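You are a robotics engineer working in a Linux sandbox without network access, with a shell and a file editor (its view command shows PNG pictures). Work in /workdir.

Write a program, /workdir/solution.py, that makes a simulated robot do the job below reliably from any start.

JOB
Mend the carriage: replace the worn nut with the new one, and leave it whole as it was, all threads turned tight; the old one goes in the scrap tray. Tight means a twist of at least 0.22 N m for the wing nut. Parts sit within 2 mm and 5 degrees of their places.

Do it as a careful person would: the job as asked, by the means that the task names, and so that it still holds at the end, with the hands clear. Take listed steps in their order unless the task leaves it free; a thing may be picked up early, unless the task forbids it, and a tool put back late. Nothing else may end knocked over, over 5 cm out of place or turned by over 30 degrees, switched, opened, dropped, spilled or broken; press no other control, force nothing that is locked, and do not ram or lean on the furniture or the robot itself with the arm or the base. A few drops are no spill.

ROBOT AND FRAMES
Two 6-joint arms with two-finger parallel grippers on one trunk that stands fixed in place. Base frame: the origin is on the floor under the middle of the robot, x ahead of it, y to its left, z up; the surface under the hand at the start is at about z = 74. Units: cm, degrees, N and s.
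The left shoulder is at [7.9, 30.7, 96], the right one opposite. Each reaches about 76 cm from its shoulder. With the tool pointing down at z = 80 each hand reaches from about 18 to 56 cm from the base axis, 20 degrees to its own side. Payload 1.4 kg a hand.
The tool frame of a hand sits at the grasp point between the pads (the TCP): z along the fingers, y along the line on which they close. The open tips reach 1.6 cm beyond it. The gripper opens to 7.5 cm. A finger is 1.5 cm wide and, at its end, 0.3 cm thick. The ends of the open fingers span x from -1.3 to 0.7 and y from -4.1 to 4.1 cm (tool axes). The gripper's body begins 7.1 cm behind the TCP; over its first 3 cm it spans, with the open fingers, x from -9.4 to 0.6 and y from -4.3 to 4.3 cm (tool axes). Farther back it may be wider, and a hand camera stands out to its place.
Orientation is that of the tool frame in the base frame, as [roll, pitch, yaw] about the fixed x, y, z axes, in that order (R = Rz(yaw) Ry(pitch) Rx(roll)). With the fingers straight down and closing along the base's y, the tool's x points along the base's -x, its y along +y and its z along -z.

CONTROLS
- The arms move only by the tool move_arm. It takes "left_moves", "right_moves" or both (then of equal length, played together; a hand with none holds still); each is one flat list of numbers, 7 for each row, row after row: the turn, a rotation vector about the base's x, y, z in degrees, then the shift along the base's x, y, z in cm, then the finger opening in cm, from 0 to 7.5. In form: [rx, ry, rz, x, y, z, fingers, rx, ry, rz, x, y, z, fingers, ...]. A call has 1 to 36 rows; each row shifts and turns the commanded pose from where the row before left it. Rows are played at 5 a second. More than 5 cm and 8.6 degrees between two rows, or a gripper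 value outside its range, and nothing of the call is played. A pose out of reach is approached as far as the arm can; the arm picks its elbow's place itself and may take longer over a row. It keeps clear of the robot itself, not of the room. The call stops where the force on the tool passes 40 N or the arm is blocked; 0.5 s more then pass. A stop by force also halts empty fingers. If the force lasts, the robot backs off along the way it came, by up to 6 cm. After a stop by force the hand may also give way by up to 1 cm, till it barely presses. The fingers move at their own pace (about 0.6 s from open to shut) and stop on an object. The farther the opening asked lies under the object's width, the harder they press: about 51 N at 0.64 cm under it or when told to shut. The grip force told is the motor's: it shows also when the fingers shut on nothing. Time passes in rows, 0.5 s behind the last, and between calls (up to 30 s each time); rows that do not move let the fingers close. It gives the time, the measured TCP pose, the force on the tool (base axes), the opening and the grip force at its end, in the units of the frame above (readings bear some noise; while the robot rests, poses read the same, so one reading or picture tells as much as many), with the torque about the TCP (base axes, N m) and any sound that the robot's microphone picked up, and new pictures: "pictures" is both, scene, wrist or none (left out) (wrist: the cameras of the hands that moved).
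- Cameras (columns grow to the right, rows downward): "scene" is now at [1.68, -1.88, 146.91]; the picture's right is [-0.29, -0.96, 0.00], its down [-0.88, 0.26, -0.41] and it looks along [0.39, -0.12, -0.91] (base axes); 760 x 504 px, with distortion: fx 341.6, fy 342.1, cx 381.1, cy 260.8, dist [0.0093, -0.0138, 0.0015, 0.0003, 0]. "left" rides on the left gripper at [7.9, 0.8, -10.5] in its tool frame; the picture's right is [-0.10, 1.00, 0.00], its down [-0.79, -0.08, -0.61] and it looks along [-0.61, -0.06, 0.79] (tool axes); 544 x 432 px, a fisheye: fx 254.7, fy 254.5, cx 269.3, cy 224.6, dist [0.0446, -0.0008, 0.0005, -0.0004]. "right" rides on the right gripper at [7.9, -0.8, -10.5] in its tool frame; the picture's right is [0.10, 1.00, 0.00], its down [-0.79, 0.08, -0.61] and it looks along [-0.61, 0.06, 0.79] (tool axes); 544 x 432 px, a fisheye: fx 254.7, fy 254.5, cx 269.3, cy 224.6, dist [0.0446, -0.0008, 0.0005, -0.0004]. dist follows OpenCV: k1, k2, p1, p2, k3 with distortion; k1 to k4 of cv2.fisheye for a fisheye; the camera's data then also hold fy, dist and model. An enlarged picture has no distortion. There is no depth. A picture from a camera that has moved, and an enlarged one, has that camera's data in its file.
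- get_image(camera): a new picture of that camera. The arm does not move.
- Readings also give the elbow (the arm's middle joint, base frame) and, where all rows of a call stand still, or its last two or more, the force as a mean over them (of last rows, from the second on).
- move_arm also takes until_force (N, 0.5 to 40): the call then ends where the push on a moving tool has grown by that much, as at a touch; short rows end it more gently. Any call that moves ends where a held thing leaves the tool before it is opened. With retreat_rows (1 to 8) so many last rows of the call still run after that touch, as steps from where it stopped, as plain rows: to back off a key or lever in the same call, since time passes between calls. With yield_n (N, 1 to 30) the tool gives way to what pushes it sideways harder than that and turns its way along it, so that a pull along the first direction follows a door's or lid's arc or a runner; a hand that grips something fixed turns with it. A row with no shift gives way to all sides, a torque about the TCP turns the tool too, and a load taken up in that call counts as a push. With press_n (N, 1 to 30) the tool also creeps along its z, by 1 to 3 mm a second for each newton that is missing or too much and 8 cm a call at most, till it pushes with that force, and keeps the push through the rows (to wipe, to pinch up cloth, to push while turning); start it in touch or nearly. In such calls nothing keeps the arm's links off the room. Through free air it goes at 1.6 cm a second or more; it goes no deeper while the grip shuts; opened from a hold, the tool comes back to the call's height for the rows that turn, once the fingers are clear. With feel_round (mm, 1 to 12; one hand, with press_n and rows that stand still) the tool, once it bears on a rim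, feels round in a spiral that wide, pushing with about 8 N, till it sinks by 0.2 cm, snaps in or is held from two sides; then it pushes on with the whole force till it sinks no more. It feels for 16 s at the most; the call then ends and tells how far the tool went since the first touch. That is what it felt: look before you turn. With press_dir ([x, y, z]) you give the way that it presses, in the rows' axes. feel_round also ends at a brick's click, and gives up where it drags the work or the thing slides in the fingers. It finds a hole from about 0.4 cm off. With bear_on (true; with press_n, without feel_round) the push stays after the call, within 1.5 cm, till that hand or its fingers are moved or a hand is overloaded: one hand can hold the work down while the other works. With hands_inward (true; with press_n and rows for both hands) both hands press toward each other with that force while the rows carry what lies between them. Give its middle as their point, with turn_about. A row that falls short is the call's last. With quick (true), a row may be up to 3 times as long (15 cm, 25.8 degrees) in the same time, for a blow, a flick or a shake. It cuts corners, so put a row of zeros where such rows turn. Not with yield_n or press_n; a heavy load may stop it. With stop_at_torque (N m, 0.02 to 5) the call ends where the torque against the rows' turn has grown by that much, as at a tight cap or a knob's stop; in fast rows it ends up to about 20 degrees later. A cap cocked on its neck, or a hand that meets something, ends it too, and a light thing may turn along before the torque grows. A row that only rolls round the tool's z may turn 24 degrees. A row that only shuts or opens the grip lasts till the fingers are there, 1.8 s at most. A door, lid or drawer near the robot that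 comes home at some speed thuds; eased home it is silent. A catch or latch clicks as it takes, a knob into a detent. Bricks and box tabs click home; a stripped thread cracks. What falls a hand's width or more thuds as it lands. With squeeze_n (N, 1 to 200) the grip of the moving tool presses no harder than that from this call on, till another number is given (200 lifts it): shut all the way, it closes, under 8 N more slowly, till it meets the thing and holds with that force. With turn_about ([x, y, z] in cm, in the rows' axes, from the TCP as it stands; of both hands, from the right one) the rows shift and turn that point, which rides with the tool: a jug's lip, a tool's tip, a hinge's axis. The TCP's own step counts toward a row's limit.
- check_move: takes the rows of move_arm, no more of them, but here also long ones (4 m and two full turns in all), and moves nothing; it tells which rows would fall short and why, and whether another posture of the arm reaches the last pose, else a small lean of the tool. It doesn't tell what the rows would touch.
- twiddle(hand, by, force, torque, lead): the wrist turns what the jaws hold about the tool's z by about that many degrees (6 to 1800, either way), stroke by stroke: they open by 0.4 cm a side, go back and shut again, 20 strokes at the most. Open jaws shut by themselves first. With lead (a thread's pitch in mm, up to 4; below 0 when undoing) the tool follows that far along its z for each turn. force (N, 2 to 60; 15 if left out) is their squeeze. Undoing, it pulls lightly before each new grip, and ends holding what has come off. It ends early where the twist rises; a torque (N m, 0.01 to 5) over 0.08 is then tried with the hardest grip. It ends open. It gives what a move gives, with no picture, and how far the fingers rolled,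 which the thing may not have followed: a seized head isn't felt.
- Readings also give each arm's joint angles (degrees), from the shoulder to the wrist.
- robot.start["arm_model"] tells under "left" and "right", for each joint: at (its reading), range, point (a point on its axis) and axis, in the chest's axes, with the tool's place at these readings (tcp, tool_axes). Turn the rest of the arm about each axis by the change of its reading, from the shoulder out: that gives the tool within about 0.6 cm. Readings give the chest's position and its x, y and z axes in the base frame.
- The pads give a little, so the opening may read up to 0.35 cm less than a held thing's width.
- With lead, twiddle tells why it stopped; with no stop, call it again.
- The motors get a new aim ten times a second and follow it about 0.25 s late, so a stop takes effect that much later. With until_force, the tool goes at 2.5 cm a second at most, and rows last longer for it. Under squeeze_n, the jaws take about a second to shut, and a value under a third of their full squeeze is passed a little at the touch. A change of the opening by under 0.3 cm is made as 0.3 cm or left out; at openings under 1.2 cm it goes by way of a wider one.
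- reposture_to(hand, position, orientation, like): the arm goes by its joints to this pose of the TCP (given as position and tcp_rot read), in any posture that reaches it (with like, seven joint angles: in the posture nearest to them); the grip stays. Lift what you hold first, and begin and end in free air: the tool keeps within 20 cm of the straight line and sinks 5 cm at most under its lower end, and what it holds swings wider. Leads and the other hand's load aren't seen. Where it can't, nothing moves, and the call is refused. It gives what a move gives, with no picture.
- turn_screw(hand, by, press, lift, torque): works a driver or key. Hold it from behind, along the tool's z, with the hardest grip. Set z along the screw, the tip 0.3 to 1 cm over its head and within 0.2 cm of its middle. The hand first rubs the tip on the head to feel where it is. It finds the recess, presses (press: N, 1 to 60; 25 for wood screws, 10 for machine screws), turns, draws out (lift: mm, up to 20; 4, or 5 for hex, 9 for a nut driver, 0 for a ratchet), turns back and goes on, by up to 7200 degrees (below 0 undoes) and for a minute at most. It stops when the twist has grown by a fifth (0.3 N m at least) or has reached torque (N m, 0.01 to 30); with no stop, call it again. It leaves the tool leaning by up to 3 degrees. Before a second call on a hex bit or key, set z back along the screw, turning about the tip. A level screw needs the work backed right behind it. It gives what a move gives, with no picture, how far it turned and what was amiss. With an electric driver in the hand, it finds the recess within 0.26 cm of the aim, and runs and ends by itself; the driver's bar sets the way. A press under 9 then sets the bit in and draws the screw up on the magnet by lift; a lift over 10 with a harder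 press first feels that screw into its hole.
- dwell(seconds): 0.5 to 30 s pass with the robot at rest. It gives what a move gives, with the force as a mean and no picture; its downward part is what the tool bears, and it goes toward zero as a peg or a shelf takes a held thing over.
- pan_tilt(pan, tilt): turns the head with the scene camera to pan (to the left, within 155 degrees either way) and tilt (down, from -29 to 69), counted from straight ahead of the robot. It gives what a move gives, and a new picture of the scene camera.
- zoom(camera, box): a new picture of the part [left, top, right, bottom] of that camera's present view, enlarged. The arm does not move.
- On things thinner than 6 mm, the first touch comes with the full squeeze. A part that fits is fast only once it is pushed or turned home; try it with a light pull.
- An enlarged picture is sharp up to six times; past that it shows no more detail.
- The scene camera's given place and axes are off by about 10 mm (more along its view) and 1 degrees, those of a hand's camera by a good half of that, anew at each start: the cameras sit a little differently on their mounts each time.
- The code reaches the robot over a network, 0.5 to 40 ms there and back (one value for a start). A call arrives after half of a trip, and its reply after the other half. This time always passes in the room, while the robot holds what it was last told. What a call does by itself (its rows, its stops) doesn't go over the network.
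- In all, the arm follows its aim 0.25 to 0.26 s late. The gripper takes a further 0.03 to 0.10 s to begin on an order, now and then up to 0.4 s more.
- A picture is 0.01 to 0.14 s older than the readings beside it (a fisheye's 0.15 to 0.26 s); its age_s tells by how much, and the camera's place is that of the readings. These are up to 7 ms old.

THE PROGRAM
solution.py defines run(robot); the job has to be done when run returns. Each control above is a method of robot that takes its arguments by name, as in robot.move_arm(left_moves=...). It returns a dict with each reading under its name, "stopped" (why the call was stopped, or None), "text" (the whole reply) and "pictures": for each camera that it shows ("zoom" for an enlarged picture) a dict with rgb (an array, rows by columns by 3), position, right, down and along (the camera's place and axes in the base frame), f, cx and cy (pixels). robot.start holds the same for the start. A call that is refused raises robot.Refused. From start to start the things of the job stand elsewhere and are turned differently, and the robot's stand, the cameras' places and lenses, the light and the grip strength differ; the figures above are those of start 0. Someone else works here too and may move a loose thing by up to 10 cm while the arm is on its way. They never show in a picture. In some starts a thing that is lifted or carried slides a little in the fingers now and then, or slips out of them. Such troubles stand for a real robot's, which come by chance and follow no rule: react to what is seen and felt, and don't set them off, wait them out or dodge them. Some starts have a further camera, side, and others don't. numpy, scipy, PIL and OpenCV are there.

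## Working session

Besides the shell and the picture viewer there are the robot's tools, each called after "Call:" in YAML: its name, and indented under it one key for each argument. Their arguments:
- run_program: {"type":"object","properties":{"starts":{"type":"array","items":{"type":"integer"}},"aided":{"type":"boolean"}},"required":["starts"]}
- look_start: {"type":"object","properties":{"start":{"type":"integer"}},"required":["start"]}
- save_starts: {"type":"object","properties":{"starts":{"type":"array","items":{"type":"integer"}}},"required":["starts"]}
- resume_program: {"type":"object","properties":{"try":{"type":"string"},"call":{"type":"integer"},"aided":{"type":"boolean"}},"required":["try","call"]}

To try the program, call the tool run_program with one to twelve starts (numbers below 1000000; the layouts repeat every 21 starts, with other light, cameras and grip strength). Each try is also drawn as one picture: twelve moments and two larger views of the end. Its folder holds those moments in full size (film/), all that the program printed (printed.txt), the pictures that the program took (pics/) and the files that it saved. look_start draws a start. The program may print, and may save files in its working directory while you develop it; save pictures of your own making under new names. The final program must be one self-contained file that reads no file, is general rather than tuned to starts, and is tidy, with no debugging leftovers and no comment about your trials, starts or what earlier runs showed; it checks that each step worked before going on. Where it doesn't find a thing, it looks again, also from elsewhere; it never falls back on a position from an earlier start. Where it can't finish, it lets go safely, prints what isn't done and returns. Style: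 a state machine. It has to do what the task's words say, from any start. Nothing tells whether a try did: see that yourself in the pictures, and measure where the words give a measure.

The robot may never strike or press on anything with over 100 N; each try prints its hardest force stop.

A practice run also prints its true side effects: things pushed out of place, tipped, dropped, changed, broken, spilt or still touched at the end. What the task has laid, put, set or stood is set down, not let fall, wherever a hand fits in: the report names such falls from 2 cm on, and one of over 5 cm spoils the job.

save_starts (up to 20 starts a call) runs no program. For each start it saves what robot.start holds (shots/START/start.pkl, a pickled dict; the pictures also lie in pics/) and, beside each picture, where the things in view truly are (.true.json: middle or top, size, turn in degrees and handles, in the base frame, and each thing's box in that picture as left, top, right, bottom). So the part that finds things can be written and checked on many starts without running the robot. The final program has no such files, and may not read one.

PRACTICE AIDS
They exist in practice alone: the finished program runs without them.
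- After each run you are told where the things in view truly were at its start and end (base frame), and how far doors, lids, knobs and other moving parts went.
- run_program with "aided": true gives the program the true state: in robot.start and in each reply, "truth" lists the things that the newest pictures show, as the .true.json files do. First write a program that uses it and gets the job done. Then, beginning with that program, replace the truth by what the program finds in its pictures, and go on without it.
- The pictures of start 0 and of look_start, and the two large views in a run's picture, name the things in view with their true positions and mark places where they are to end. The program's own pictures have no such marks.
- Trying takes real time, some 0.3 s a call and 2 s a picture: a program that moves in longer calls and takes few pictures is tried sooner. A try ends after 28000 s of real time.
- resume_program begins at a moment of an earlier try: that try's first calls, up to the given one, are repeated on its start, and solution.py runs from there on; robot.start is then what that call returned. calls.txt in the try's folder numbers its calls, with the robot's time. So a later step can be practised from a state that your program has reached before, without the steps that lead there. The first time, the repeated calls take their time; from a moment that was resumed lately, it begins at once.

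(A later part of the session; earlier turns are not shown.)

```bash
cd /workdir/dev && wc -l p*.py && cat p1_geom.py p2_vision.py
```

```text
  164 p1_geom.py
  229 p2_vision.py
  137 p3_models.py
  194 p4_arm.py
  329 p5_bench.py
  340 p6_job.py
  334 p7_states.py
 1727 total
import copy
from dataclasses import dataclass, replace
from functools import partial
from itertools import product

import cv2
import numpy as np
from scipy.ndimage import gaussian_filter1d, maximum_filter1d
from scipy.spatial import ConvexHull

inv = np.linalg.inv
norm = np.linalg.norm


# ---------------------------------------------------------------- poses (cm, degrees)

def rot(vector):
    return cv2.Rodrigues(np.radians(np.asarray(vector, float)))[0]


def rotvec(R):
    return np.degrees(cv2.Rodrigues(np.ascontiguousarray(R[:3, :3]))[0].ravel())


def pose(p=(0, 0, 0), R=None):
    M = np.eye(4)
    M[:3, 3] = p
    if R is not None:
        M[:3, :3] = R
    return M


def shift(x=0., y=0., z=0.):
    return pose((x, y, z))


def turn(x=0., y=0., z=0.):
    return pose(R=rot((x, y, z)))


def twist(v):
    """Pose from a rotation vector and a shift."""
    return pose(v[3:6], rot(v[:3]))


def untwist(M):
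    return np.r_[rotvec(M), M[:3, 3]]


def step_to(A, B):
    """The turn and the shift, in base axes, that take A to B."""
    return np.r_[rotvec(B @ inv(A)), B[:3, 3] - A[:3, 3]]


def stepped(A, step):
    return pose(A[:3, 3] + step[3:], rot(step[:3]) @ A[:3, :3])


def carry(M, points):
    return np.asarray(points, float) @ M[:3, :3].T + M[:3, 3]


def heading(M):
    return np.degrees(np.arctan2(M[1, 0] - M[0, 1], M[0, 0] + M[1, 1]))


def tilt(M):
    return np.degrees(np.arccos(np.clip(M[2, 2], -1, 1)))


def wrap(angle, period=360.):
    return (angle + period / 2) % period - period / 2


def blend(A, B, u):
    return stepped(A, u * step_to(A, B))


def spread(*sigmas):
    return np.diag(np.square(sigmas, dtype=float))


def lattice(step, x, y, z=0.):
    """Points in a box about the origin, with these half sizes."""
    return np.array(list(product(*(step * np.arange(-round(h / step), round(h / step) + 1) for h in (x, y, z)))))


def sweep(limit, step):
    """Values up to the limit on either side of zero, the smallest first."""
    return sorted(np.arange(-limit, limit + step / 2, step), key=abs)


def tool_at(p, yaw=0., lean=0.):
    """Tool pose with the fingers down, leaning away from the hand's camera."""
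    return pose(p) @ turn(z=yaw) @ turn(y=180 - lean)


def yaw_of(H):
    return np.degrees(np.arctan2(-H[0, 1], H[1, 1]))


def flat(M, z):
    """The upright pose at height z that is nearest to M."""
    return shift(M[0, 3], M[1, 3], z) @ turn(z=heading(M))


def spin(H, angle):
    """H turned about the vertical through its own origin."""
    return pose(H[:3, 3], rot((0, 0, angle)) @ H[:3, :3])


def between(A, B, step=4., swing=7.5):
    """Tool poses from A to B; the yaw never passes behind the wrist."""
    a, b = yaw_of(A), yaw_of(B)
    A, B = spin(A, -a), spin(B, -b)
    count = int(max(norm(B[:3, 3] - A[:3, 3]) / step, np.hypot(b - a, norm(rotvec(B @ inv(A)))) / swing)) + 1
    return [spin(blend(A, B, u), a + u * (b - a)) for u in np.arange(1, count + 1) / count]


class Chain:
    """Kinematics of one arm."""
    MOVING = [0, 1, 3, 4, 5, 6]
    LEAST_BEND = 14.    # of the elbow; a straighter arm shakes and misreads forces

    def __init__(self, model, chest):
        self.points = np.array(model['point'])[self.MOVING] + chest
        axes = np.array(model['axis'])[self.MOVING]
        self.axes = axes / norm(axes, axis=1)[:, None]
        self.home = np.array(model['at'])[self.MOVING]
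        self.low, self.high = np.array(model['range'])[self.MOVING].T
        upper, lower = np.diff(self.points[1:4], axis=0)
        self.low[2] = self.home[2] - np.degrees(np.arccos(upper @ lower / norm(upper) / norm(lower))) + self.LEAST_BEND
        self.tool = pose(np.array(model['tcp']) + chest, rot(rotvec(np.array(model['tool_axes']).T)))

    def forward(self, q):
        """Tool pose, and its Jacobian (turn, then shift, per degree) in the base frame."""
        R, t = np.eye(3), np.zeros(3)
        axes, points = np.empty((6, 3)), np.empty((6, 3))
        for j in range(6):
            axes[j], points[j] = R @ self.axes[j], R @ self.points[j] + t
            Q = rot(self.axes[j] * (q[j] - self.home[j]))
            t = t + R @ (self.points[j] - Q @ self.points[j])
            R = R @ Q
        H = pose(t, R) @ self.tool
        return H, np.r_[axes.T, np.radians(np.cross(axes, H[:3, 3] - points)).T]

    def inverse(self, H, q, offset=0.):
        """Joint readings near q that give H, and how far they miss it."""
        scale = np.array([.35, .35, .35, 1, 1, 1])
        q = np.array(q, float)
        for _ in range(30):
            now, J = self.forward(q + offset)
            miss = scale * np.r_[rotvec(H @ inv(now)), H[:3, 3] - now[:3, 3]]
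            if norm(miss) < 2e-3:
                break
            J = J * scale[:, None]
            for _ in range(2):
                step = np.linalg.solve(J.T @ J + 2e-4 * np.eye(6), J.T @ miss)
                J = J * ~(((q <= self.low) & (step < 0)) | ((q >= self.high) & (step > 0)))
            moved = np.clip(q + step * 20 / max(20, np.abs(step).max()), self.low, self.high)
            if np.abs(moved - q).max() < 5e-3:
                break
            q = moved
        return q, norm(miss)


# ---------------------------------------------------------------- pictures and edge fitting

# Colour weights that are higher inside an outline than outside it; ANY takes any contrast.
WARM = np.array([1., 0, -1])
BRIGHT_RED = np.array([1., 0, 0])
RED = np.array([.5, -1, .5])
NOT_BLUE = np.array([0, 2., -2])
LIGHT = np.ones(3) / 3
DARK = -LIGHT
ANY = np.zeros(3)


class View:
    """A picture and its lens."""

    def __init__(self, picture):
        self.rgb = np.asarray(picture['rgb'], np.float32)
        self.size = np.array(self.rgb.shape[1::-1])
        self.f = np.array([picture['f'], picture.get('fy', picture['f'])])
        self.centre = np.array([picture['cx'], picture['cy']])
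        self.fisheye = np.array(picture['dist'][:4]) if picture.get('model') == 'fisheye' else None

    def bend(self, angle):
        return angle * (1 + sum(k * angle ** (2 * i + 2) for i, k in enumerate(self.fisheye)))

    def project(self, X):
        if self.fisheye is None:
            return X[..., :2] / np.maximum(X[..., 2:], .5) * self.f + self.centre
        r = norm(X[..., :2], axis=-1, keepdims=True) + 1e-9
        return X[..., :2] / r * self.bend(np.minimum(np.arctan2(r, X[..., 2:]), 1.6)) * self.f + self.centre

    def rays(self, uv):
        xy = (np.asarray(uv, float) - self.centre) / self.f
        if self.fisheye is not None:
            r = norm(xy, axis=-1, keepdims=True) + 1e-9
            angles = np.linspace(0, 1.5, 200)
            xy = xy / r * np.tan(np.interp(r, self.bend(angles), angles))
        return np.concatenate([xy, np.ones_like(xy[..., :1])], -1)

    def shows(self, X, margin=4):
        uv = self.project(X)
        return (X[..., 2] > 2) & (uv > margin).all(-1) & (uv < self.size - 1 - margin).all(-1)

    def blurred(self, sigma):
        soft = copy.copy(self)
        soft.rgb = cv2.GaussianBlur(self.rgb, (0, 0), sigma)
        return soft

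    def colours(self, uv):
        flat = np.asarray(uv, np.float32).reshape(len(uv), -1, 2)
        out = cv2.remap(self.rgb, flat[..., 0], flat[..., 1], cv2.INTER_LINEAR, borderMode=cv2.BORDER_REPLICATE)
        return out.reshape(uv.shape[:-1] + (3,))


def rounded(a, b, r, step=.3, centre=(0, 0)):
    """Outline of a rounded rectangle: rows of x, y and the outward normal."""
    rows = []
    for k, corner in enumerate([(a - r, b - r), (r - a, b - r), (r - a, r - b), (a - r, r - b)]):
        n = np.array([np.cos(k * np.pi / 2), np.sin(k * np.pi / 2)])
        length = 2 * ((a if k % 2 else b) - r)
        count = round(length / step)
        for i in range(count):
            rows.append([*(corner + r * n + np.array([n[1], -n[0]]) * length * (1 - (i + .5) / count)), *n])
        count = round(r * np.pi / 2 / step)
        for i in range(count):
            angle = (k + (i + .5) / count) * np.pi / 2
            n = np.array([np.cos(angle), np.sin(angle)])
            rows.append([*(corner + r * n), *n])
    return np.array(rows) + [*centre, 0, 0]


def circle(r, centre=(0, 0), count=24):
    angle = (np.arange(count) + .5) * 2 * np.pi / count
    n = np.c_[np.cos(angle), np.sin(angle)]
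    return np.c_[r * n + centre, n]


def rim(outline, z, colour):
    """Edge samples (point, tangent, colour weights) of an outline at height z."""
    n = len(outline)
    return np.c_[outline[:, :2], np.broadcast_to(z, n), -outline[:, 3], outline[:, 2], np.zeros(n),
                 np.tile(colour, (n, 1))]


def line(a, b, colour, count):
    """Edge samples from a to b, with the inside on their left as the camera sees them."""
    a, b = np.array(a, float), np.array(b, float)
    return np.c_[np.linspace(a, b, count), np.tile(np.r_[(b - a) / norm(b - a), colour], (count, 1))]


def facing(outline, eye):
    return ((eye[:2] - outline[:, :2]) * outline[:, 2:]).sum(1) > 0


def lathe(*profile, centre=(0, 0)):
    """Corner points of a round part from its (radius, height) profile."""
    return np.vstack([rim(circle(r, centre, 48), z, ANY)[:, :3] for r, z in profile])


def slab(outline, z0, z1):
    return np.vstack([rim(outline, z, ANY)[:, :3] for z in (z0, z1)])


def silhouette(corners, eye, colour, step):
    """Edge samples round a convex part as it is seen from the eye."""
    rays = corners - eye
    along = rays.mean(0)
    u = np.cross(along, (.6, .8, .01))
    v = np.cross(along, u)
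    image = rays @ np.c_[u / norm(u), v / norm(v)] / (rays @ along)[:, None] * (along @ along)
    ring = ConvexHull(image).vertices[::-1]
    ring = np.r_[ring, ring[0]]
    ends = np.r_[0, np.cumsum(norm(np.diff(image[ring], axis=0), axis=1))]
    at = np.interp(np.arange(step / 2, ends[-1], step), ends, np.arange(len(ring)))
    a, b = corners[ring[at.astype(int)]], corners[ring[at.astype(int) + 1]]
    return np.c_[a + (at % 1)[:, None] * (b - a), (b - a) / norm(b - a, axis=1)[:, None], np.tile(colour, (len(at), 1))]


def prism(outline, z0, z1, grow=0.):
    """A convex solid as rows of half spaces."""
    o = outline[np.unique(outline[:, 2:].round(2), axis=0, return_index=True)[1]]
    sides = np.c_[o[:, 2:], np.zeros(len(o)), -(o[:, :2] * o[:, 2:]).sum(1) - grow]
    return np.r_[sides, [[0, 0, 1, -z1 - grow], [0, 0, -1, z0]]]


def hull(points, grow=0.):
    return np.unique(ConvexHull(points).equations.round(5), axis=0) - [0, 0, 0, grow]


def placed(solids, M):
    return [S @ inv(M) for S in solids]


def hidden(points, eye, solids):
    out = np.zeros(len(points), bool)
    for S in solids:
        depth, rate = points @ S[:, :3].T + S[:, 3], (eye - points) @ S[:, :3].T
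        t = -depth / np.where(np.abs(rate) < 1e-9, 1e-9, rate)
        out |= np.where(rate >= 0, t, 1).min(1) > np.maximum(np.where(rate < 0, t, 0).max(1), .004)
    return out


def unhidden(edges, eye, solids):
    return edges[~hidden(edges[:, :3], eye, solids)]


def normals(view, M, edges):
    """Pixel, tangent and outward normal of every sample."""
    uv = view.project(carry(M, edges[:, :3]))
    t = view.project(carry(M, edges[:, :3] + .01 * edges[:, 3:6])) - uv
    t /= norm(t, axis=1)[:, None] + 1e-12
    return uv, t, np.c_[-t[:, 1], t[:, 0]]


def strength(step, edges):
    """How much a colour step from outside to inside speaks for each edge."""
    colour = edges[:, 6:]
    return np.where(colour.any(1), (step * colour).sum(-1), norm(step, axis=-1) / 1.7)


def visible(view, M, model, blockers):
    eye = inv(M)[:3, 3]
    edges = unhidden(model(eye), eye, placed(blockers, inv(M)))
    return edges[view.shows(carry(M, edges[:, :3]))]


def scan(view, guesses, offsets, model, gap, blockers=(), keep=1):
    """The guesses, each moved by its best offset, whose edges stand out most; gap is in pixels."""
    soft, ranked = view.blurred(gap / 2), []
    for M in guesses:
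        edges = visible(view, M, model, blockers)
        if len(edges) >= 8:
            n = gap * normals(view, M, edges)[2]
            uv = view.project(carry(M, edges[:, :3]) + offsets[:, None])
            score = np.tanh(strength(soft.colours(uv - n) - soft.colours(uv + n), edges) / 25).mean(1)
            ranked.append((score.max(), pose(offsets[score.argmax()]) @ M))
    return [M for _, M in sorted(ranked, key=lambda entry: -entry[0])[:keep]]


def search(view, M, edges, reach):
    """Where the picture has each edge, within reach pixels of the model."""
    offsets = np.arange(-reach - 3, reach + 3.1, .5)
    uv, t, n = normals(view, M, edges)
    grid = (uv[:, None, None] + offsets[:, None, None] * n[:, None, None]
            + np.array([-1.5, 0, 1.5])[:, None] * t[:, None, None])
    slope = 2 * gaussian_filter1d(view.colours(grid).mean(2), 2, axis=1, order=1, mode='nearest')
    g = strength(-slope.swapaxes(0, 1), edges).T
    core = g[:, 6:-6]
    peaks = np.where((core >= g[:, 5:-7]) & (core >= g[:, 7:-5]), core, 0)
    k = np.argmax(peaks * np.exp(-.5 * (offsets[6:-6] / reach) ** 2), 1)
    i = np.arange(len(edges))
    a, b, c = g[i, k + 5], g[i, k + 6], g[i, k + 7]
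    offset = offsets[k + 6] + .5 * np.clip(.5 * (a - c) / np.minimum(a - 2 * b + c, -1e-6), -1, 1)
    return uv + offset[:, None] * n, n, peaks[i, k] > 2


class Match:
    """A fitted pose in the camera's frame, with its support and its information matrix."""

    def __init__(self, M, count=0, share=0., information=None):
        self.M, self.count, self.share, self.information = M, count, share, information


def fit(view, guess, model, doubt, reaches=(12, 7, 4, 3, 3), blockers=(), start=None):
    """Fit model(eye) -> edges to the picture; doubt is the covariance of the guess."""
    M = guess if start is None else start
    prior = inv(doubt)
    for reach in reaches:
        edges = visible(view, M, model, blockers)
        if len(edges) < 8:
            return Match(M)
        points = edges[:, :3]
        found, n, clear = search(view, M, edges, reach)
        for tolerance in (.6, .4, .3, .25):
            X = carry(M, points)
            uv = view.project(X)
            error = ((found - uv) * n).sum(1)
            g = np.stack([((view.project(X + 1e-3 * axis) - uv) * n).sum(1) for axis in M[:3, :3].T], 1) * 1e3
            J = np.c_[np.radians(np.cross(points, g)), g]
            s = max(1., reach * tolerance)
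            w = clear / (1 + (error / s) ** 2) ** 2 / (1.5 * s) ** 2
            information = J.T @ (J * w[:, None])
            M = M @ twist(np.linalg.solve(information + prior, J.T @ (w * error) - prior @ untwist(inv(guess) @ M)))
    good = clear & (np.abs(((found - view.project(carry(M, points))) * n).sum(1)) < 1.5)
    match = Match(M, good.sum(), good.mean(), information)
    match.debug = (view, points, good)  # DEV
    return match
```

```bash
cd /workdir/dev && cat p3_models.py p4_arm.py
```

```text
# ---------------------------------------------------------------- shapes

def finger_edges(width):
    """The fingers' outer edges and ends as the hand's camera sees them."""
    edges = []
    for s in (-1, 1):
        for sections in (((1.35, .33), (-.6, .668)), ((-1.2, .792), (-3.5, 1.735))):
            ends = [(.62 - .006 * z, s * (width / 2 + thick), z) for z, thick in sections]
            edges.append(line(*ends[::-s], DARK, 10))
        y = s * (width / 2 + .19)
        edges.append(line((.61, y + .04, 1.6), (.61, y - .04, 1.6), DARK, 3))
    return np.vstack(edges)


FINGER = [(1.6, -.4, .3), (-.85, -2.8, .7), (-3.5, -7, 1.8), (-4.5, -9.4, 4)]  # z, back edge's x, thickness


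def hand_solids(width, grow=.2):
    fingers = [hull([(x, s * (width / 2 + y), z) for z, back, thick in FINGER[i:i + 2]
                     for x in (.65, back) for y in (0, thick)], grow) for s in (-1, 1) for i in range(3)]
    return fingers + [hull(list(product((-9.4, .8), (-8, 8), (-4.5, -12))))]


def hand_points(width):
    """Points on the underside of the hand and its camera; the first four are the fingertips."""
    fingers = [(x, s * (width / 2 + thick), z) for z, back, thick in FINGER for x in (.6, back) for s in (-1, 1)]
    body = product((.6, -4.4, -9.6), (-3, 0, 3), [-5.5])
    camera = product((2, 5, 7.5, 9.5), (-1.5, 1.5), [-10.8])
    return np.array([*fingers, *body, *camera])


@dataclass
class Shape:
    """A kind of thing, in a frame on its underside with y along its length."""
    edges: callable          # eye -> edge samples
    solids: list             # prisms that cover it
    size: tuple              # half width, half length, height
    tint: float              # its blueness is below this, the table's being 1
    area: float              # of its patch of colour from above
    opening: float = 0.      # of the fingers round it
    grip_width: float = 0.
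    grip_height: float = 0.  # of the fingertips
    grip_yaw: float = None   # None for a round thing


SINK = .06          # solids end this far under a top, so as not to hide its edges


def block(a, b, r, z0, z1, centre=(0, 0)):
    return prism(rounded(a + .08, b + .08, r, centre=centre), z0, z1 - SINK)


STUDS = (-6.4, 6.4)
PITCH = .125        # of the studs' thread
THREAD = .7         # height over the plate at which a wing nut comes off its thread
PLATE_SEAT, NUT_SEAT, WING_SEAT, STUD_TOP, TRAY_FLOOR = 4., 3.2, 4.8, 5.93, .4

BASE_RIM = rounded(4.99, 10.48, 0, .4)
SCREW_RIMS = np.vstack([circle(.5, (x, y), 12) for x in (-3.895, 3.895) for y in (-9.39, 9.39)])
BOSS_RIM, LOBE_RIM = rounded(2.9, 3.39, .5), rounded(1.59, 7.99, .8)
BODY_RIM = np.r_[BOSS_RIM[(np.abs(BOSS_RIM[:, 0]) > 1.8)], LOBE_RIM[np.abs(LOBE_RIM[:, 1]) > 3.6]]
POCKET_RIM = rounded(2.275, 2.575, 0)
BODY = [block(2.9, 3.4, .5, 1.2, 4), block(1.6, 8, .8, 1.2, 4)] + [block(.4, .4, .4, 4, STUD_TOP, (0, y)) for y in STUDS]
PLATE_RIM = rounded(2.5, 8, .9)
WING = [(.64, .4), (.82, .38), (1.3, .6), (1.58, .85), (1.795, 1.15), (1.905, 1.8), (1.742, 2.115), (1.55, 2.19),
        (1.098, 2.19), (.642, 1.17)]
WING_PARTS = [np.array([(x, s * r, z) for r, z in WING for x in (-.19, .19)]) for s in (-1, 1)]
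WING_PARTS.append(lathe((.72, 0), (.853, .13), (.853, 1.075)))
WING_HULLS = [hull(part, -.02) for part in WING_PARTS]
FLANGE_RIM = np.array([(2.19 * np.sign(x), y, np.sign(x), 0) if abs(x) > 2.19 else (x, y, nx, ny)
                       for x, y, nx, ny in circle(2.485, count=60)])
BARREL = lathe((1.8, .8), (1.8, 3.88), (1.65, 4))
BARREL_HULL = [hull(BARREL, -.02)]
FITTED_PARTS = [block(1.8, 1.8, 1.8, 4, 7.2), block(2.55, 8, .9, 4, 4.8)] \
    + [block(.9, 1.9, .9, 4.8, 7, (0, y)) for y in STUDS]
TRAY_CORNERS = slab(rounded(6, 6.5, 1), 0, 2.8)


def bare_carriage_edges(eye):
    edges = np.r_[rim(BASE_RIM[~facing(BASE_RIM, eye)], 1.16, NOT_BLUE), rim(SCREW_RIMS, 1.25, DARK),
                  rim(BODY_RIM, 3.98, LIGHT), rim(POCKET_RIM, 3.98, DARK)]
    return unhidden(edges, eye, BODY)


def whole_carriage_edges(eye, plate=shift(z=PLATE_SEAT)):
    outline = plate_edges(eye)
    outline[:, :3] = carry(plate, outline[:, :3])
    return unhidden(np.r_[bare_carriage_edges(eye), outline], eye, FITTED_PARTS)


def plate_edges(eye):
    return rim(PLATE_RIM, .755, WARM)


def wing_nut_edges(eye):
    top = circle(.845, count=40)
    rings = [rim(top[facing(top, eye)], 1.07, LIGHT), rim(circle(.43), 1.07, DARK)]
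    return unhidden(np.vstack([silhouette(part, eye, ANY, .12) for part in WING_PARTS] + rings), eye, WING_HULLS)


def ring_edges(z):
    return np.r_[rim(circle(1.66), z + 4.01, RED), rim(circle(1.14), z + 4.01, -RED)]


def barrel_edges(eye):
    edges = silhouette(BARREL, eye, ANY, .25)
    return edges[edges[:, 2] > 1.2]


def worn_nut_edges(eye):
    sides = barrel_edges(eye)
    return np.r_[sides[sides[:, 2] < 3.8], ring_edges(0)]


def new_nut_edges(eye):
    top, bore = circle(1.8, count=40), circle(1.)
    return np.r_[barrel_edges(eye), unhidden(rim(FLANGE_RIM, .8, BRIGHT_RED), eye, BARREL_HULL),
                 rim(top[facing(top, eye)], 3.88, BRIGHT_RED), rim(bore[~facing(bore, eye)], 3.85, -BRIGHT_RED)]


def tray_edges(eye):
    return silhouette(TRAY_CORNERS, eye, WARM, .4)


NUT_SOLIDS = [block(2.2, 2.5, 2, 0, .8), block(1.8, 1.8, 1.8, .8, 4)]
TRAY_SOLIDS = [block(6, 6.5, 0, 0, TRAY_FLOOR)] + [block(.15, 6.5, 0, 0, 2.8, (x, 0)) for x in (-5.85, 5.85)] \
    + [block(6, .15, 0, 0, 2.8, (0, y)) for y in (-6.35, 6.35)]
WHOLE_CARRIAGE = Shape(whole_carriage_edges, BODY + [block(5, 10.5, 0, 0, 1.2)], (5, 10.5, 6), -.6, 85)
BARE_CARRIAGE = Shape(bare_carriage_edges, WHOLE_CARRIAGE.solids, (5, 10.5, 6), -.6, 85)
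PLATE = Shape(plate_edges, [block(2.5, 8, .9, 0, .8)], (2.5, 8, .8), -.6, 70, 6.6, 5., .2, 90.)
WING_NUT = Shape(wing_nut_edges, [block(.85, .85, .85, 0, 1.1), block(.2, 1.9, .2, .4, 2.2)], (.85, 1.9, 2.2),
                 .65, 4, 5.4, 1.7, .3, 90.)
WORN_NUT = Shape(worn_nut_edges, NUT_SOLIDS, (2.5, 2.5, 4), -.3, 24, 5.2, 3.6, 1.8)
NEW_NUT = Shape(new_nut_edges, NUT_SOLIDS, (2.5, 2.5, 4), -.6, 24, 5.2, 3.6, 1.8)
TRAY = Shape(tray_edges, TRAY_SOLIDS, (6, 6.5, 2.8), -.6, 170)


# ---------------------------------------------------------------- one arm

class Setback(Exception):
    """A step did not work as it should."""


class Arm:
    """An arm, its camera, and a Kalman filter for how far the true hand is from the read one.

    The filter's state is: joint offsets, joint play, a twist of the base and a twist of the tool.
    """
    SPREAD = np.r_[1.5, 2, 2.5, 2.5, 2.5, 3, .25, .4, .5, .5, .5, .4, .3, .3, 4, 4, 4, 1, .6, .6, .6, .15, .1, .2]
    FRICTION = np.array([1.5, 1.5, 1.5, .25, .25, 0])

    def __init__(self, robot, side):
        start = robot.start
        self.robot, self.side = robot, side
        self.sign = 1 if side == 'left' else -1
        self.chain = Chain(start['arm_model'][side], np.array(start['chest position']))
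        self.state = np.zeros(24)
        self.cov = np.diag(self.SPREAD ** 2)
        self.q = self.chain.home
        self.read(start)
        self.aim, self.opening = self.reading, min(self.width, 7.5)
        picture = start['pictures'][side]
        self.lens = View(picture)
        axes = rot(rotvec(np.c_[picture['right'], picture['down'], picture['along']]))
        self.mount = inv(self.reading) @ pose(picture['position'], axes)
        self.mount_doubt = spread(.7, .7, .7, .8, .8, .8)
        self.load, self.withdrawn, self.swinging, self.sightings, self.calibrations = None, False, False, 0, 0

    def read(self, reply):
        key = self.side + '_'
        roll, pitch, yaw = reply[key + 'tcp_rot']
        self.reading = pose(reply[key + 'position']) @ turn(z=yaw) @ turn(y=pitch) @ turn(x=roll)
        q = self.chain.inverse(self.reading, np.array(reply[key + 'joint angles'])[Chain.MOVING])[0]
        kept = np.exp(-np.abs(q - self.q).max() / 60)
        fade = np.r_[np.ones(6), np.full(6, kept), np.ones(12)]
        self.state = self.state * fade
        self.cov = self.cov * np.outer(fade, fade) + np.diag((1 - fade ** 2) * self.SPREAD ** 2)
        self.q, self.width, self.torque = q, reply[key + 'grip_width'], np.array(reply[key + 'torque'])
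        self.hand = self.predict(self.state)
        self.reply = reply  # DEV

    def predict(self, x):
        return twist(x[12:18]) @ self.chain.forward(self.q + x[:6] + x[6:12])[0] @ twist(x[18:])

    @property
    def camera(self):
        return self.hand @ self.mount

    @property
    def holds(self):
        return self.load is not None and abs(self.width - self.load.gap) < .7

    def learn(self, known, match, loose=False):
        """Take in a sighting of a thing at a known pose; of a loose thing, only its height and tilt count."""
        free = 100. if loose else 0.
        noise = inv(match.information + 1e-3 * np.eye(6)) + spread(.1, .1, .1, .01, .01, .01)
        noise += spread(loose * .5, loose * .5, free, free, free, loose * .08)

        def error(x):
            return untwist(inv(match.M) @ inv(self.predict(x) @ self.mount) @ known)

        x = self.state
        for _ in range(2):
            e = error(x)
            J = np.stack([error(x + 1e-2 * d) - e for d in np.eye(24)], 1) * 1e2
            gain = self.cov @ J.T @ inv(J @ self.cov @ J.T + noise)
            x = self.state - gain @ (e + J @ (self.state - x))
        self.state, self.cov = x, self.cov - gain @ J @ self.cov
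        self.hand = self.predict(x)
        self.sightings += not loose

    def joints_for(self, H, near):
        x = self.state
        return self.chain.inverse(inv(twist(x[12:18])) @ H @ inv(twist(x[18:])), near, x[:6] + x[6:12])

    def slack(self, H, near):
        """Joint readings for H, and the degrees that they keep from their limits; negative out of reach."""
        q, miss = self.joints_for(H, near)
        return q, -miss if miss > .02 else min((q - self.chain.low).min(), (self.chain.high - q).min())

    def send(self, rows, **options):
        moves = [float(v) for row in rows for v in row]
        reply = self.robot.move_arm(**{self.side + '_moves': moves}, pictures='none', **options)
        self.read(reply)
        for row in rows:
            self.aim = stepped(self.aim, row[:6])
        self.opening, self.withdrawn, self.swinging = rows[-1][6], False, True
        if reply['stopped'] or 'out of reach' in reply['text']:
            self.aim = self.reading
            if reply['stopped'] or np.array(rows)[:, :6].any():
                raise Setback(f"the {self.side} arm was stopped: {reply['stopped'] or 'out of reach'}")

    @property
    def lag(self):
        """How far friction and load keep the hand from its commanded pose."""
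        return step_to(self.aim, self.reading)

    @property
    def lasting_lag(self):
        """The part of the lag that is too large to be friction, and so will stay during a longer move."""
        return self.lag - np.clip(self.lag, -self.FRICTION, self.FRICTION)

    def follow(self, poses, lag, opening=None, step=4.8, swing=8.4, **options):
        """Move through true poses, allowing for this lag."""
        opening = self.opening if opening is None else opening
        rows, q, at = [], self.q, self.aim
        for H in poses:
            q = self.joints_for(H, q)[0]
            goal = self.chain.forward(self.chain.inverse(stepped(self.chain.forward(q)[0], -lag), q)[0])[0]
            change = step_to(at, goal)
            count = int(max(norm(change[:3]) / swing, norm(change[3:]) / step)) + 1
            rows += [np.r_[change / count, opening]] * count
            at = goal
        for i in range(0, len(rows), 36):
            self.send(rows[i:i + 36], **options)

    def glide(self, goal):
        """A short move that starts and ends gently, so that the soft arm does not swing."""
        count = 4 + int(1.3 * norm(self.miss(goal)[3:]))
        eased = np.sin(np.linspace(0, np.pi / 2, count + 1)[1:]) ** 2
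        self.follow([blend(self.hand, goal, u) for u in eased], self.lag)

    def nudge(self, *changes):
        """One small turn and shift of the commanded pose for each row."""
        self.follow([stepped(self.hand, change) for change in np.cumsum(changes, axis=0)], self.lag)

    def lift(self, height):
        self.glide(shift(z=height) @ self.hand)

    def grip(self, opening, **options):
        self.send([np.r_[np.zeros(6), opening]], **options)

    def miss(self, H):
        return step_to(self.hand, H)

    def settle(self, H, across=.1, up=.12, tries=6):
        """Work the joints' friction out of the hand's pose."""
        for _ in range(tries):
            miss = self.miss(H)
            if norm(miss[3:5]) < across and abs(miss[5]) < up and norm(miss[:3]) < 8 * across:
                return
            self.nudge(*[np.clip(miss * [.7, .7, .7, .8, .8, 1], -1, 1) / 4] * 4)

    def creep(self, H, step, give):
        """Go straight up or down to H, steering against drift, until the hand is held back by `give` cm."""
        way, steered, held = np.sign(self.miss(H)[5]), np.zeros(5), 0.
        for _ in range(40):
            miss = self.miss(H)
            if way * miss[5] < .05 or held > give:
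                return
            steer = np.clip(steered + np.clip(.6 * miss[:5], -step, step), -.7 * give, .7 * give) - steered
            stride = np.clip(way * miss[5], step / 2, step)
            self.nudge(*[np.r_[steer, way * stride] / 3] * 3)
            steered, held = steered + steer, max(0, held + stride - 2 * way * (miss[5] - self.miss(H)[5]))

    def ease_off(self, lag):
        """Take back a downward push until only this much of it is left."""
        if self.lag[5] > lag + .2:
            self.nudge(*[np.r_[np.zeros(5), self.lag[5] - lag] / 4] * 4)

    def steady(self):
        """Pictures are older than readings, so the arm has to have been at rest for a moment."""
        if self.swinging:
            self.read(self.robot.dwell(seconds=.5))
            self.swinging = False

    def zoom(self, points, margin=15):
        """An enlarged picture of the given true points."""
        self.steady()
        uv = self.lens.project(carry(inv(self.camera), points))
        low, high = np.clip([uv.min(0) - margin, uv.max(0) + margin], 0, self.lens.size)
        half = np.clip((high - low).max() / 2, 50, 170)
        middle = np.clip((low + high) / 2, half, self.lens.size - half)
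        box = [int(v) for v in np.r_[middle - half, middle + half]]
        return View(self.robot.zoom(camera=self.side, box=box)['pictures']['zoom'])

    def look(self):
        self.steady()
        return View(self.robot.get_image(camera=self.side)['pictures'][self.side])

    def calibrate(self):
        """Find where the camera truly sits from its picture of the fingers."""
        edges = finger_edges(self.width)
        view, guess = self.zoom(carry(self.hand, edges[:, :3]), 35), inv(self.mount)
        for start in scan(view, [guess], lattice(.15, 1.5, 1.5, 2.4), lambda eye: edges, 4):
            match = fit(view, guess, lambda eye: edges, self.mount_doubt, (8, 5, 3, 3), start=start)
            if match.share > .7:
                self.mount, self.mount_doubt = inv(match.M), inv(inv(self.mount_doubt) + match.information)
                self.calibrations += 1
```

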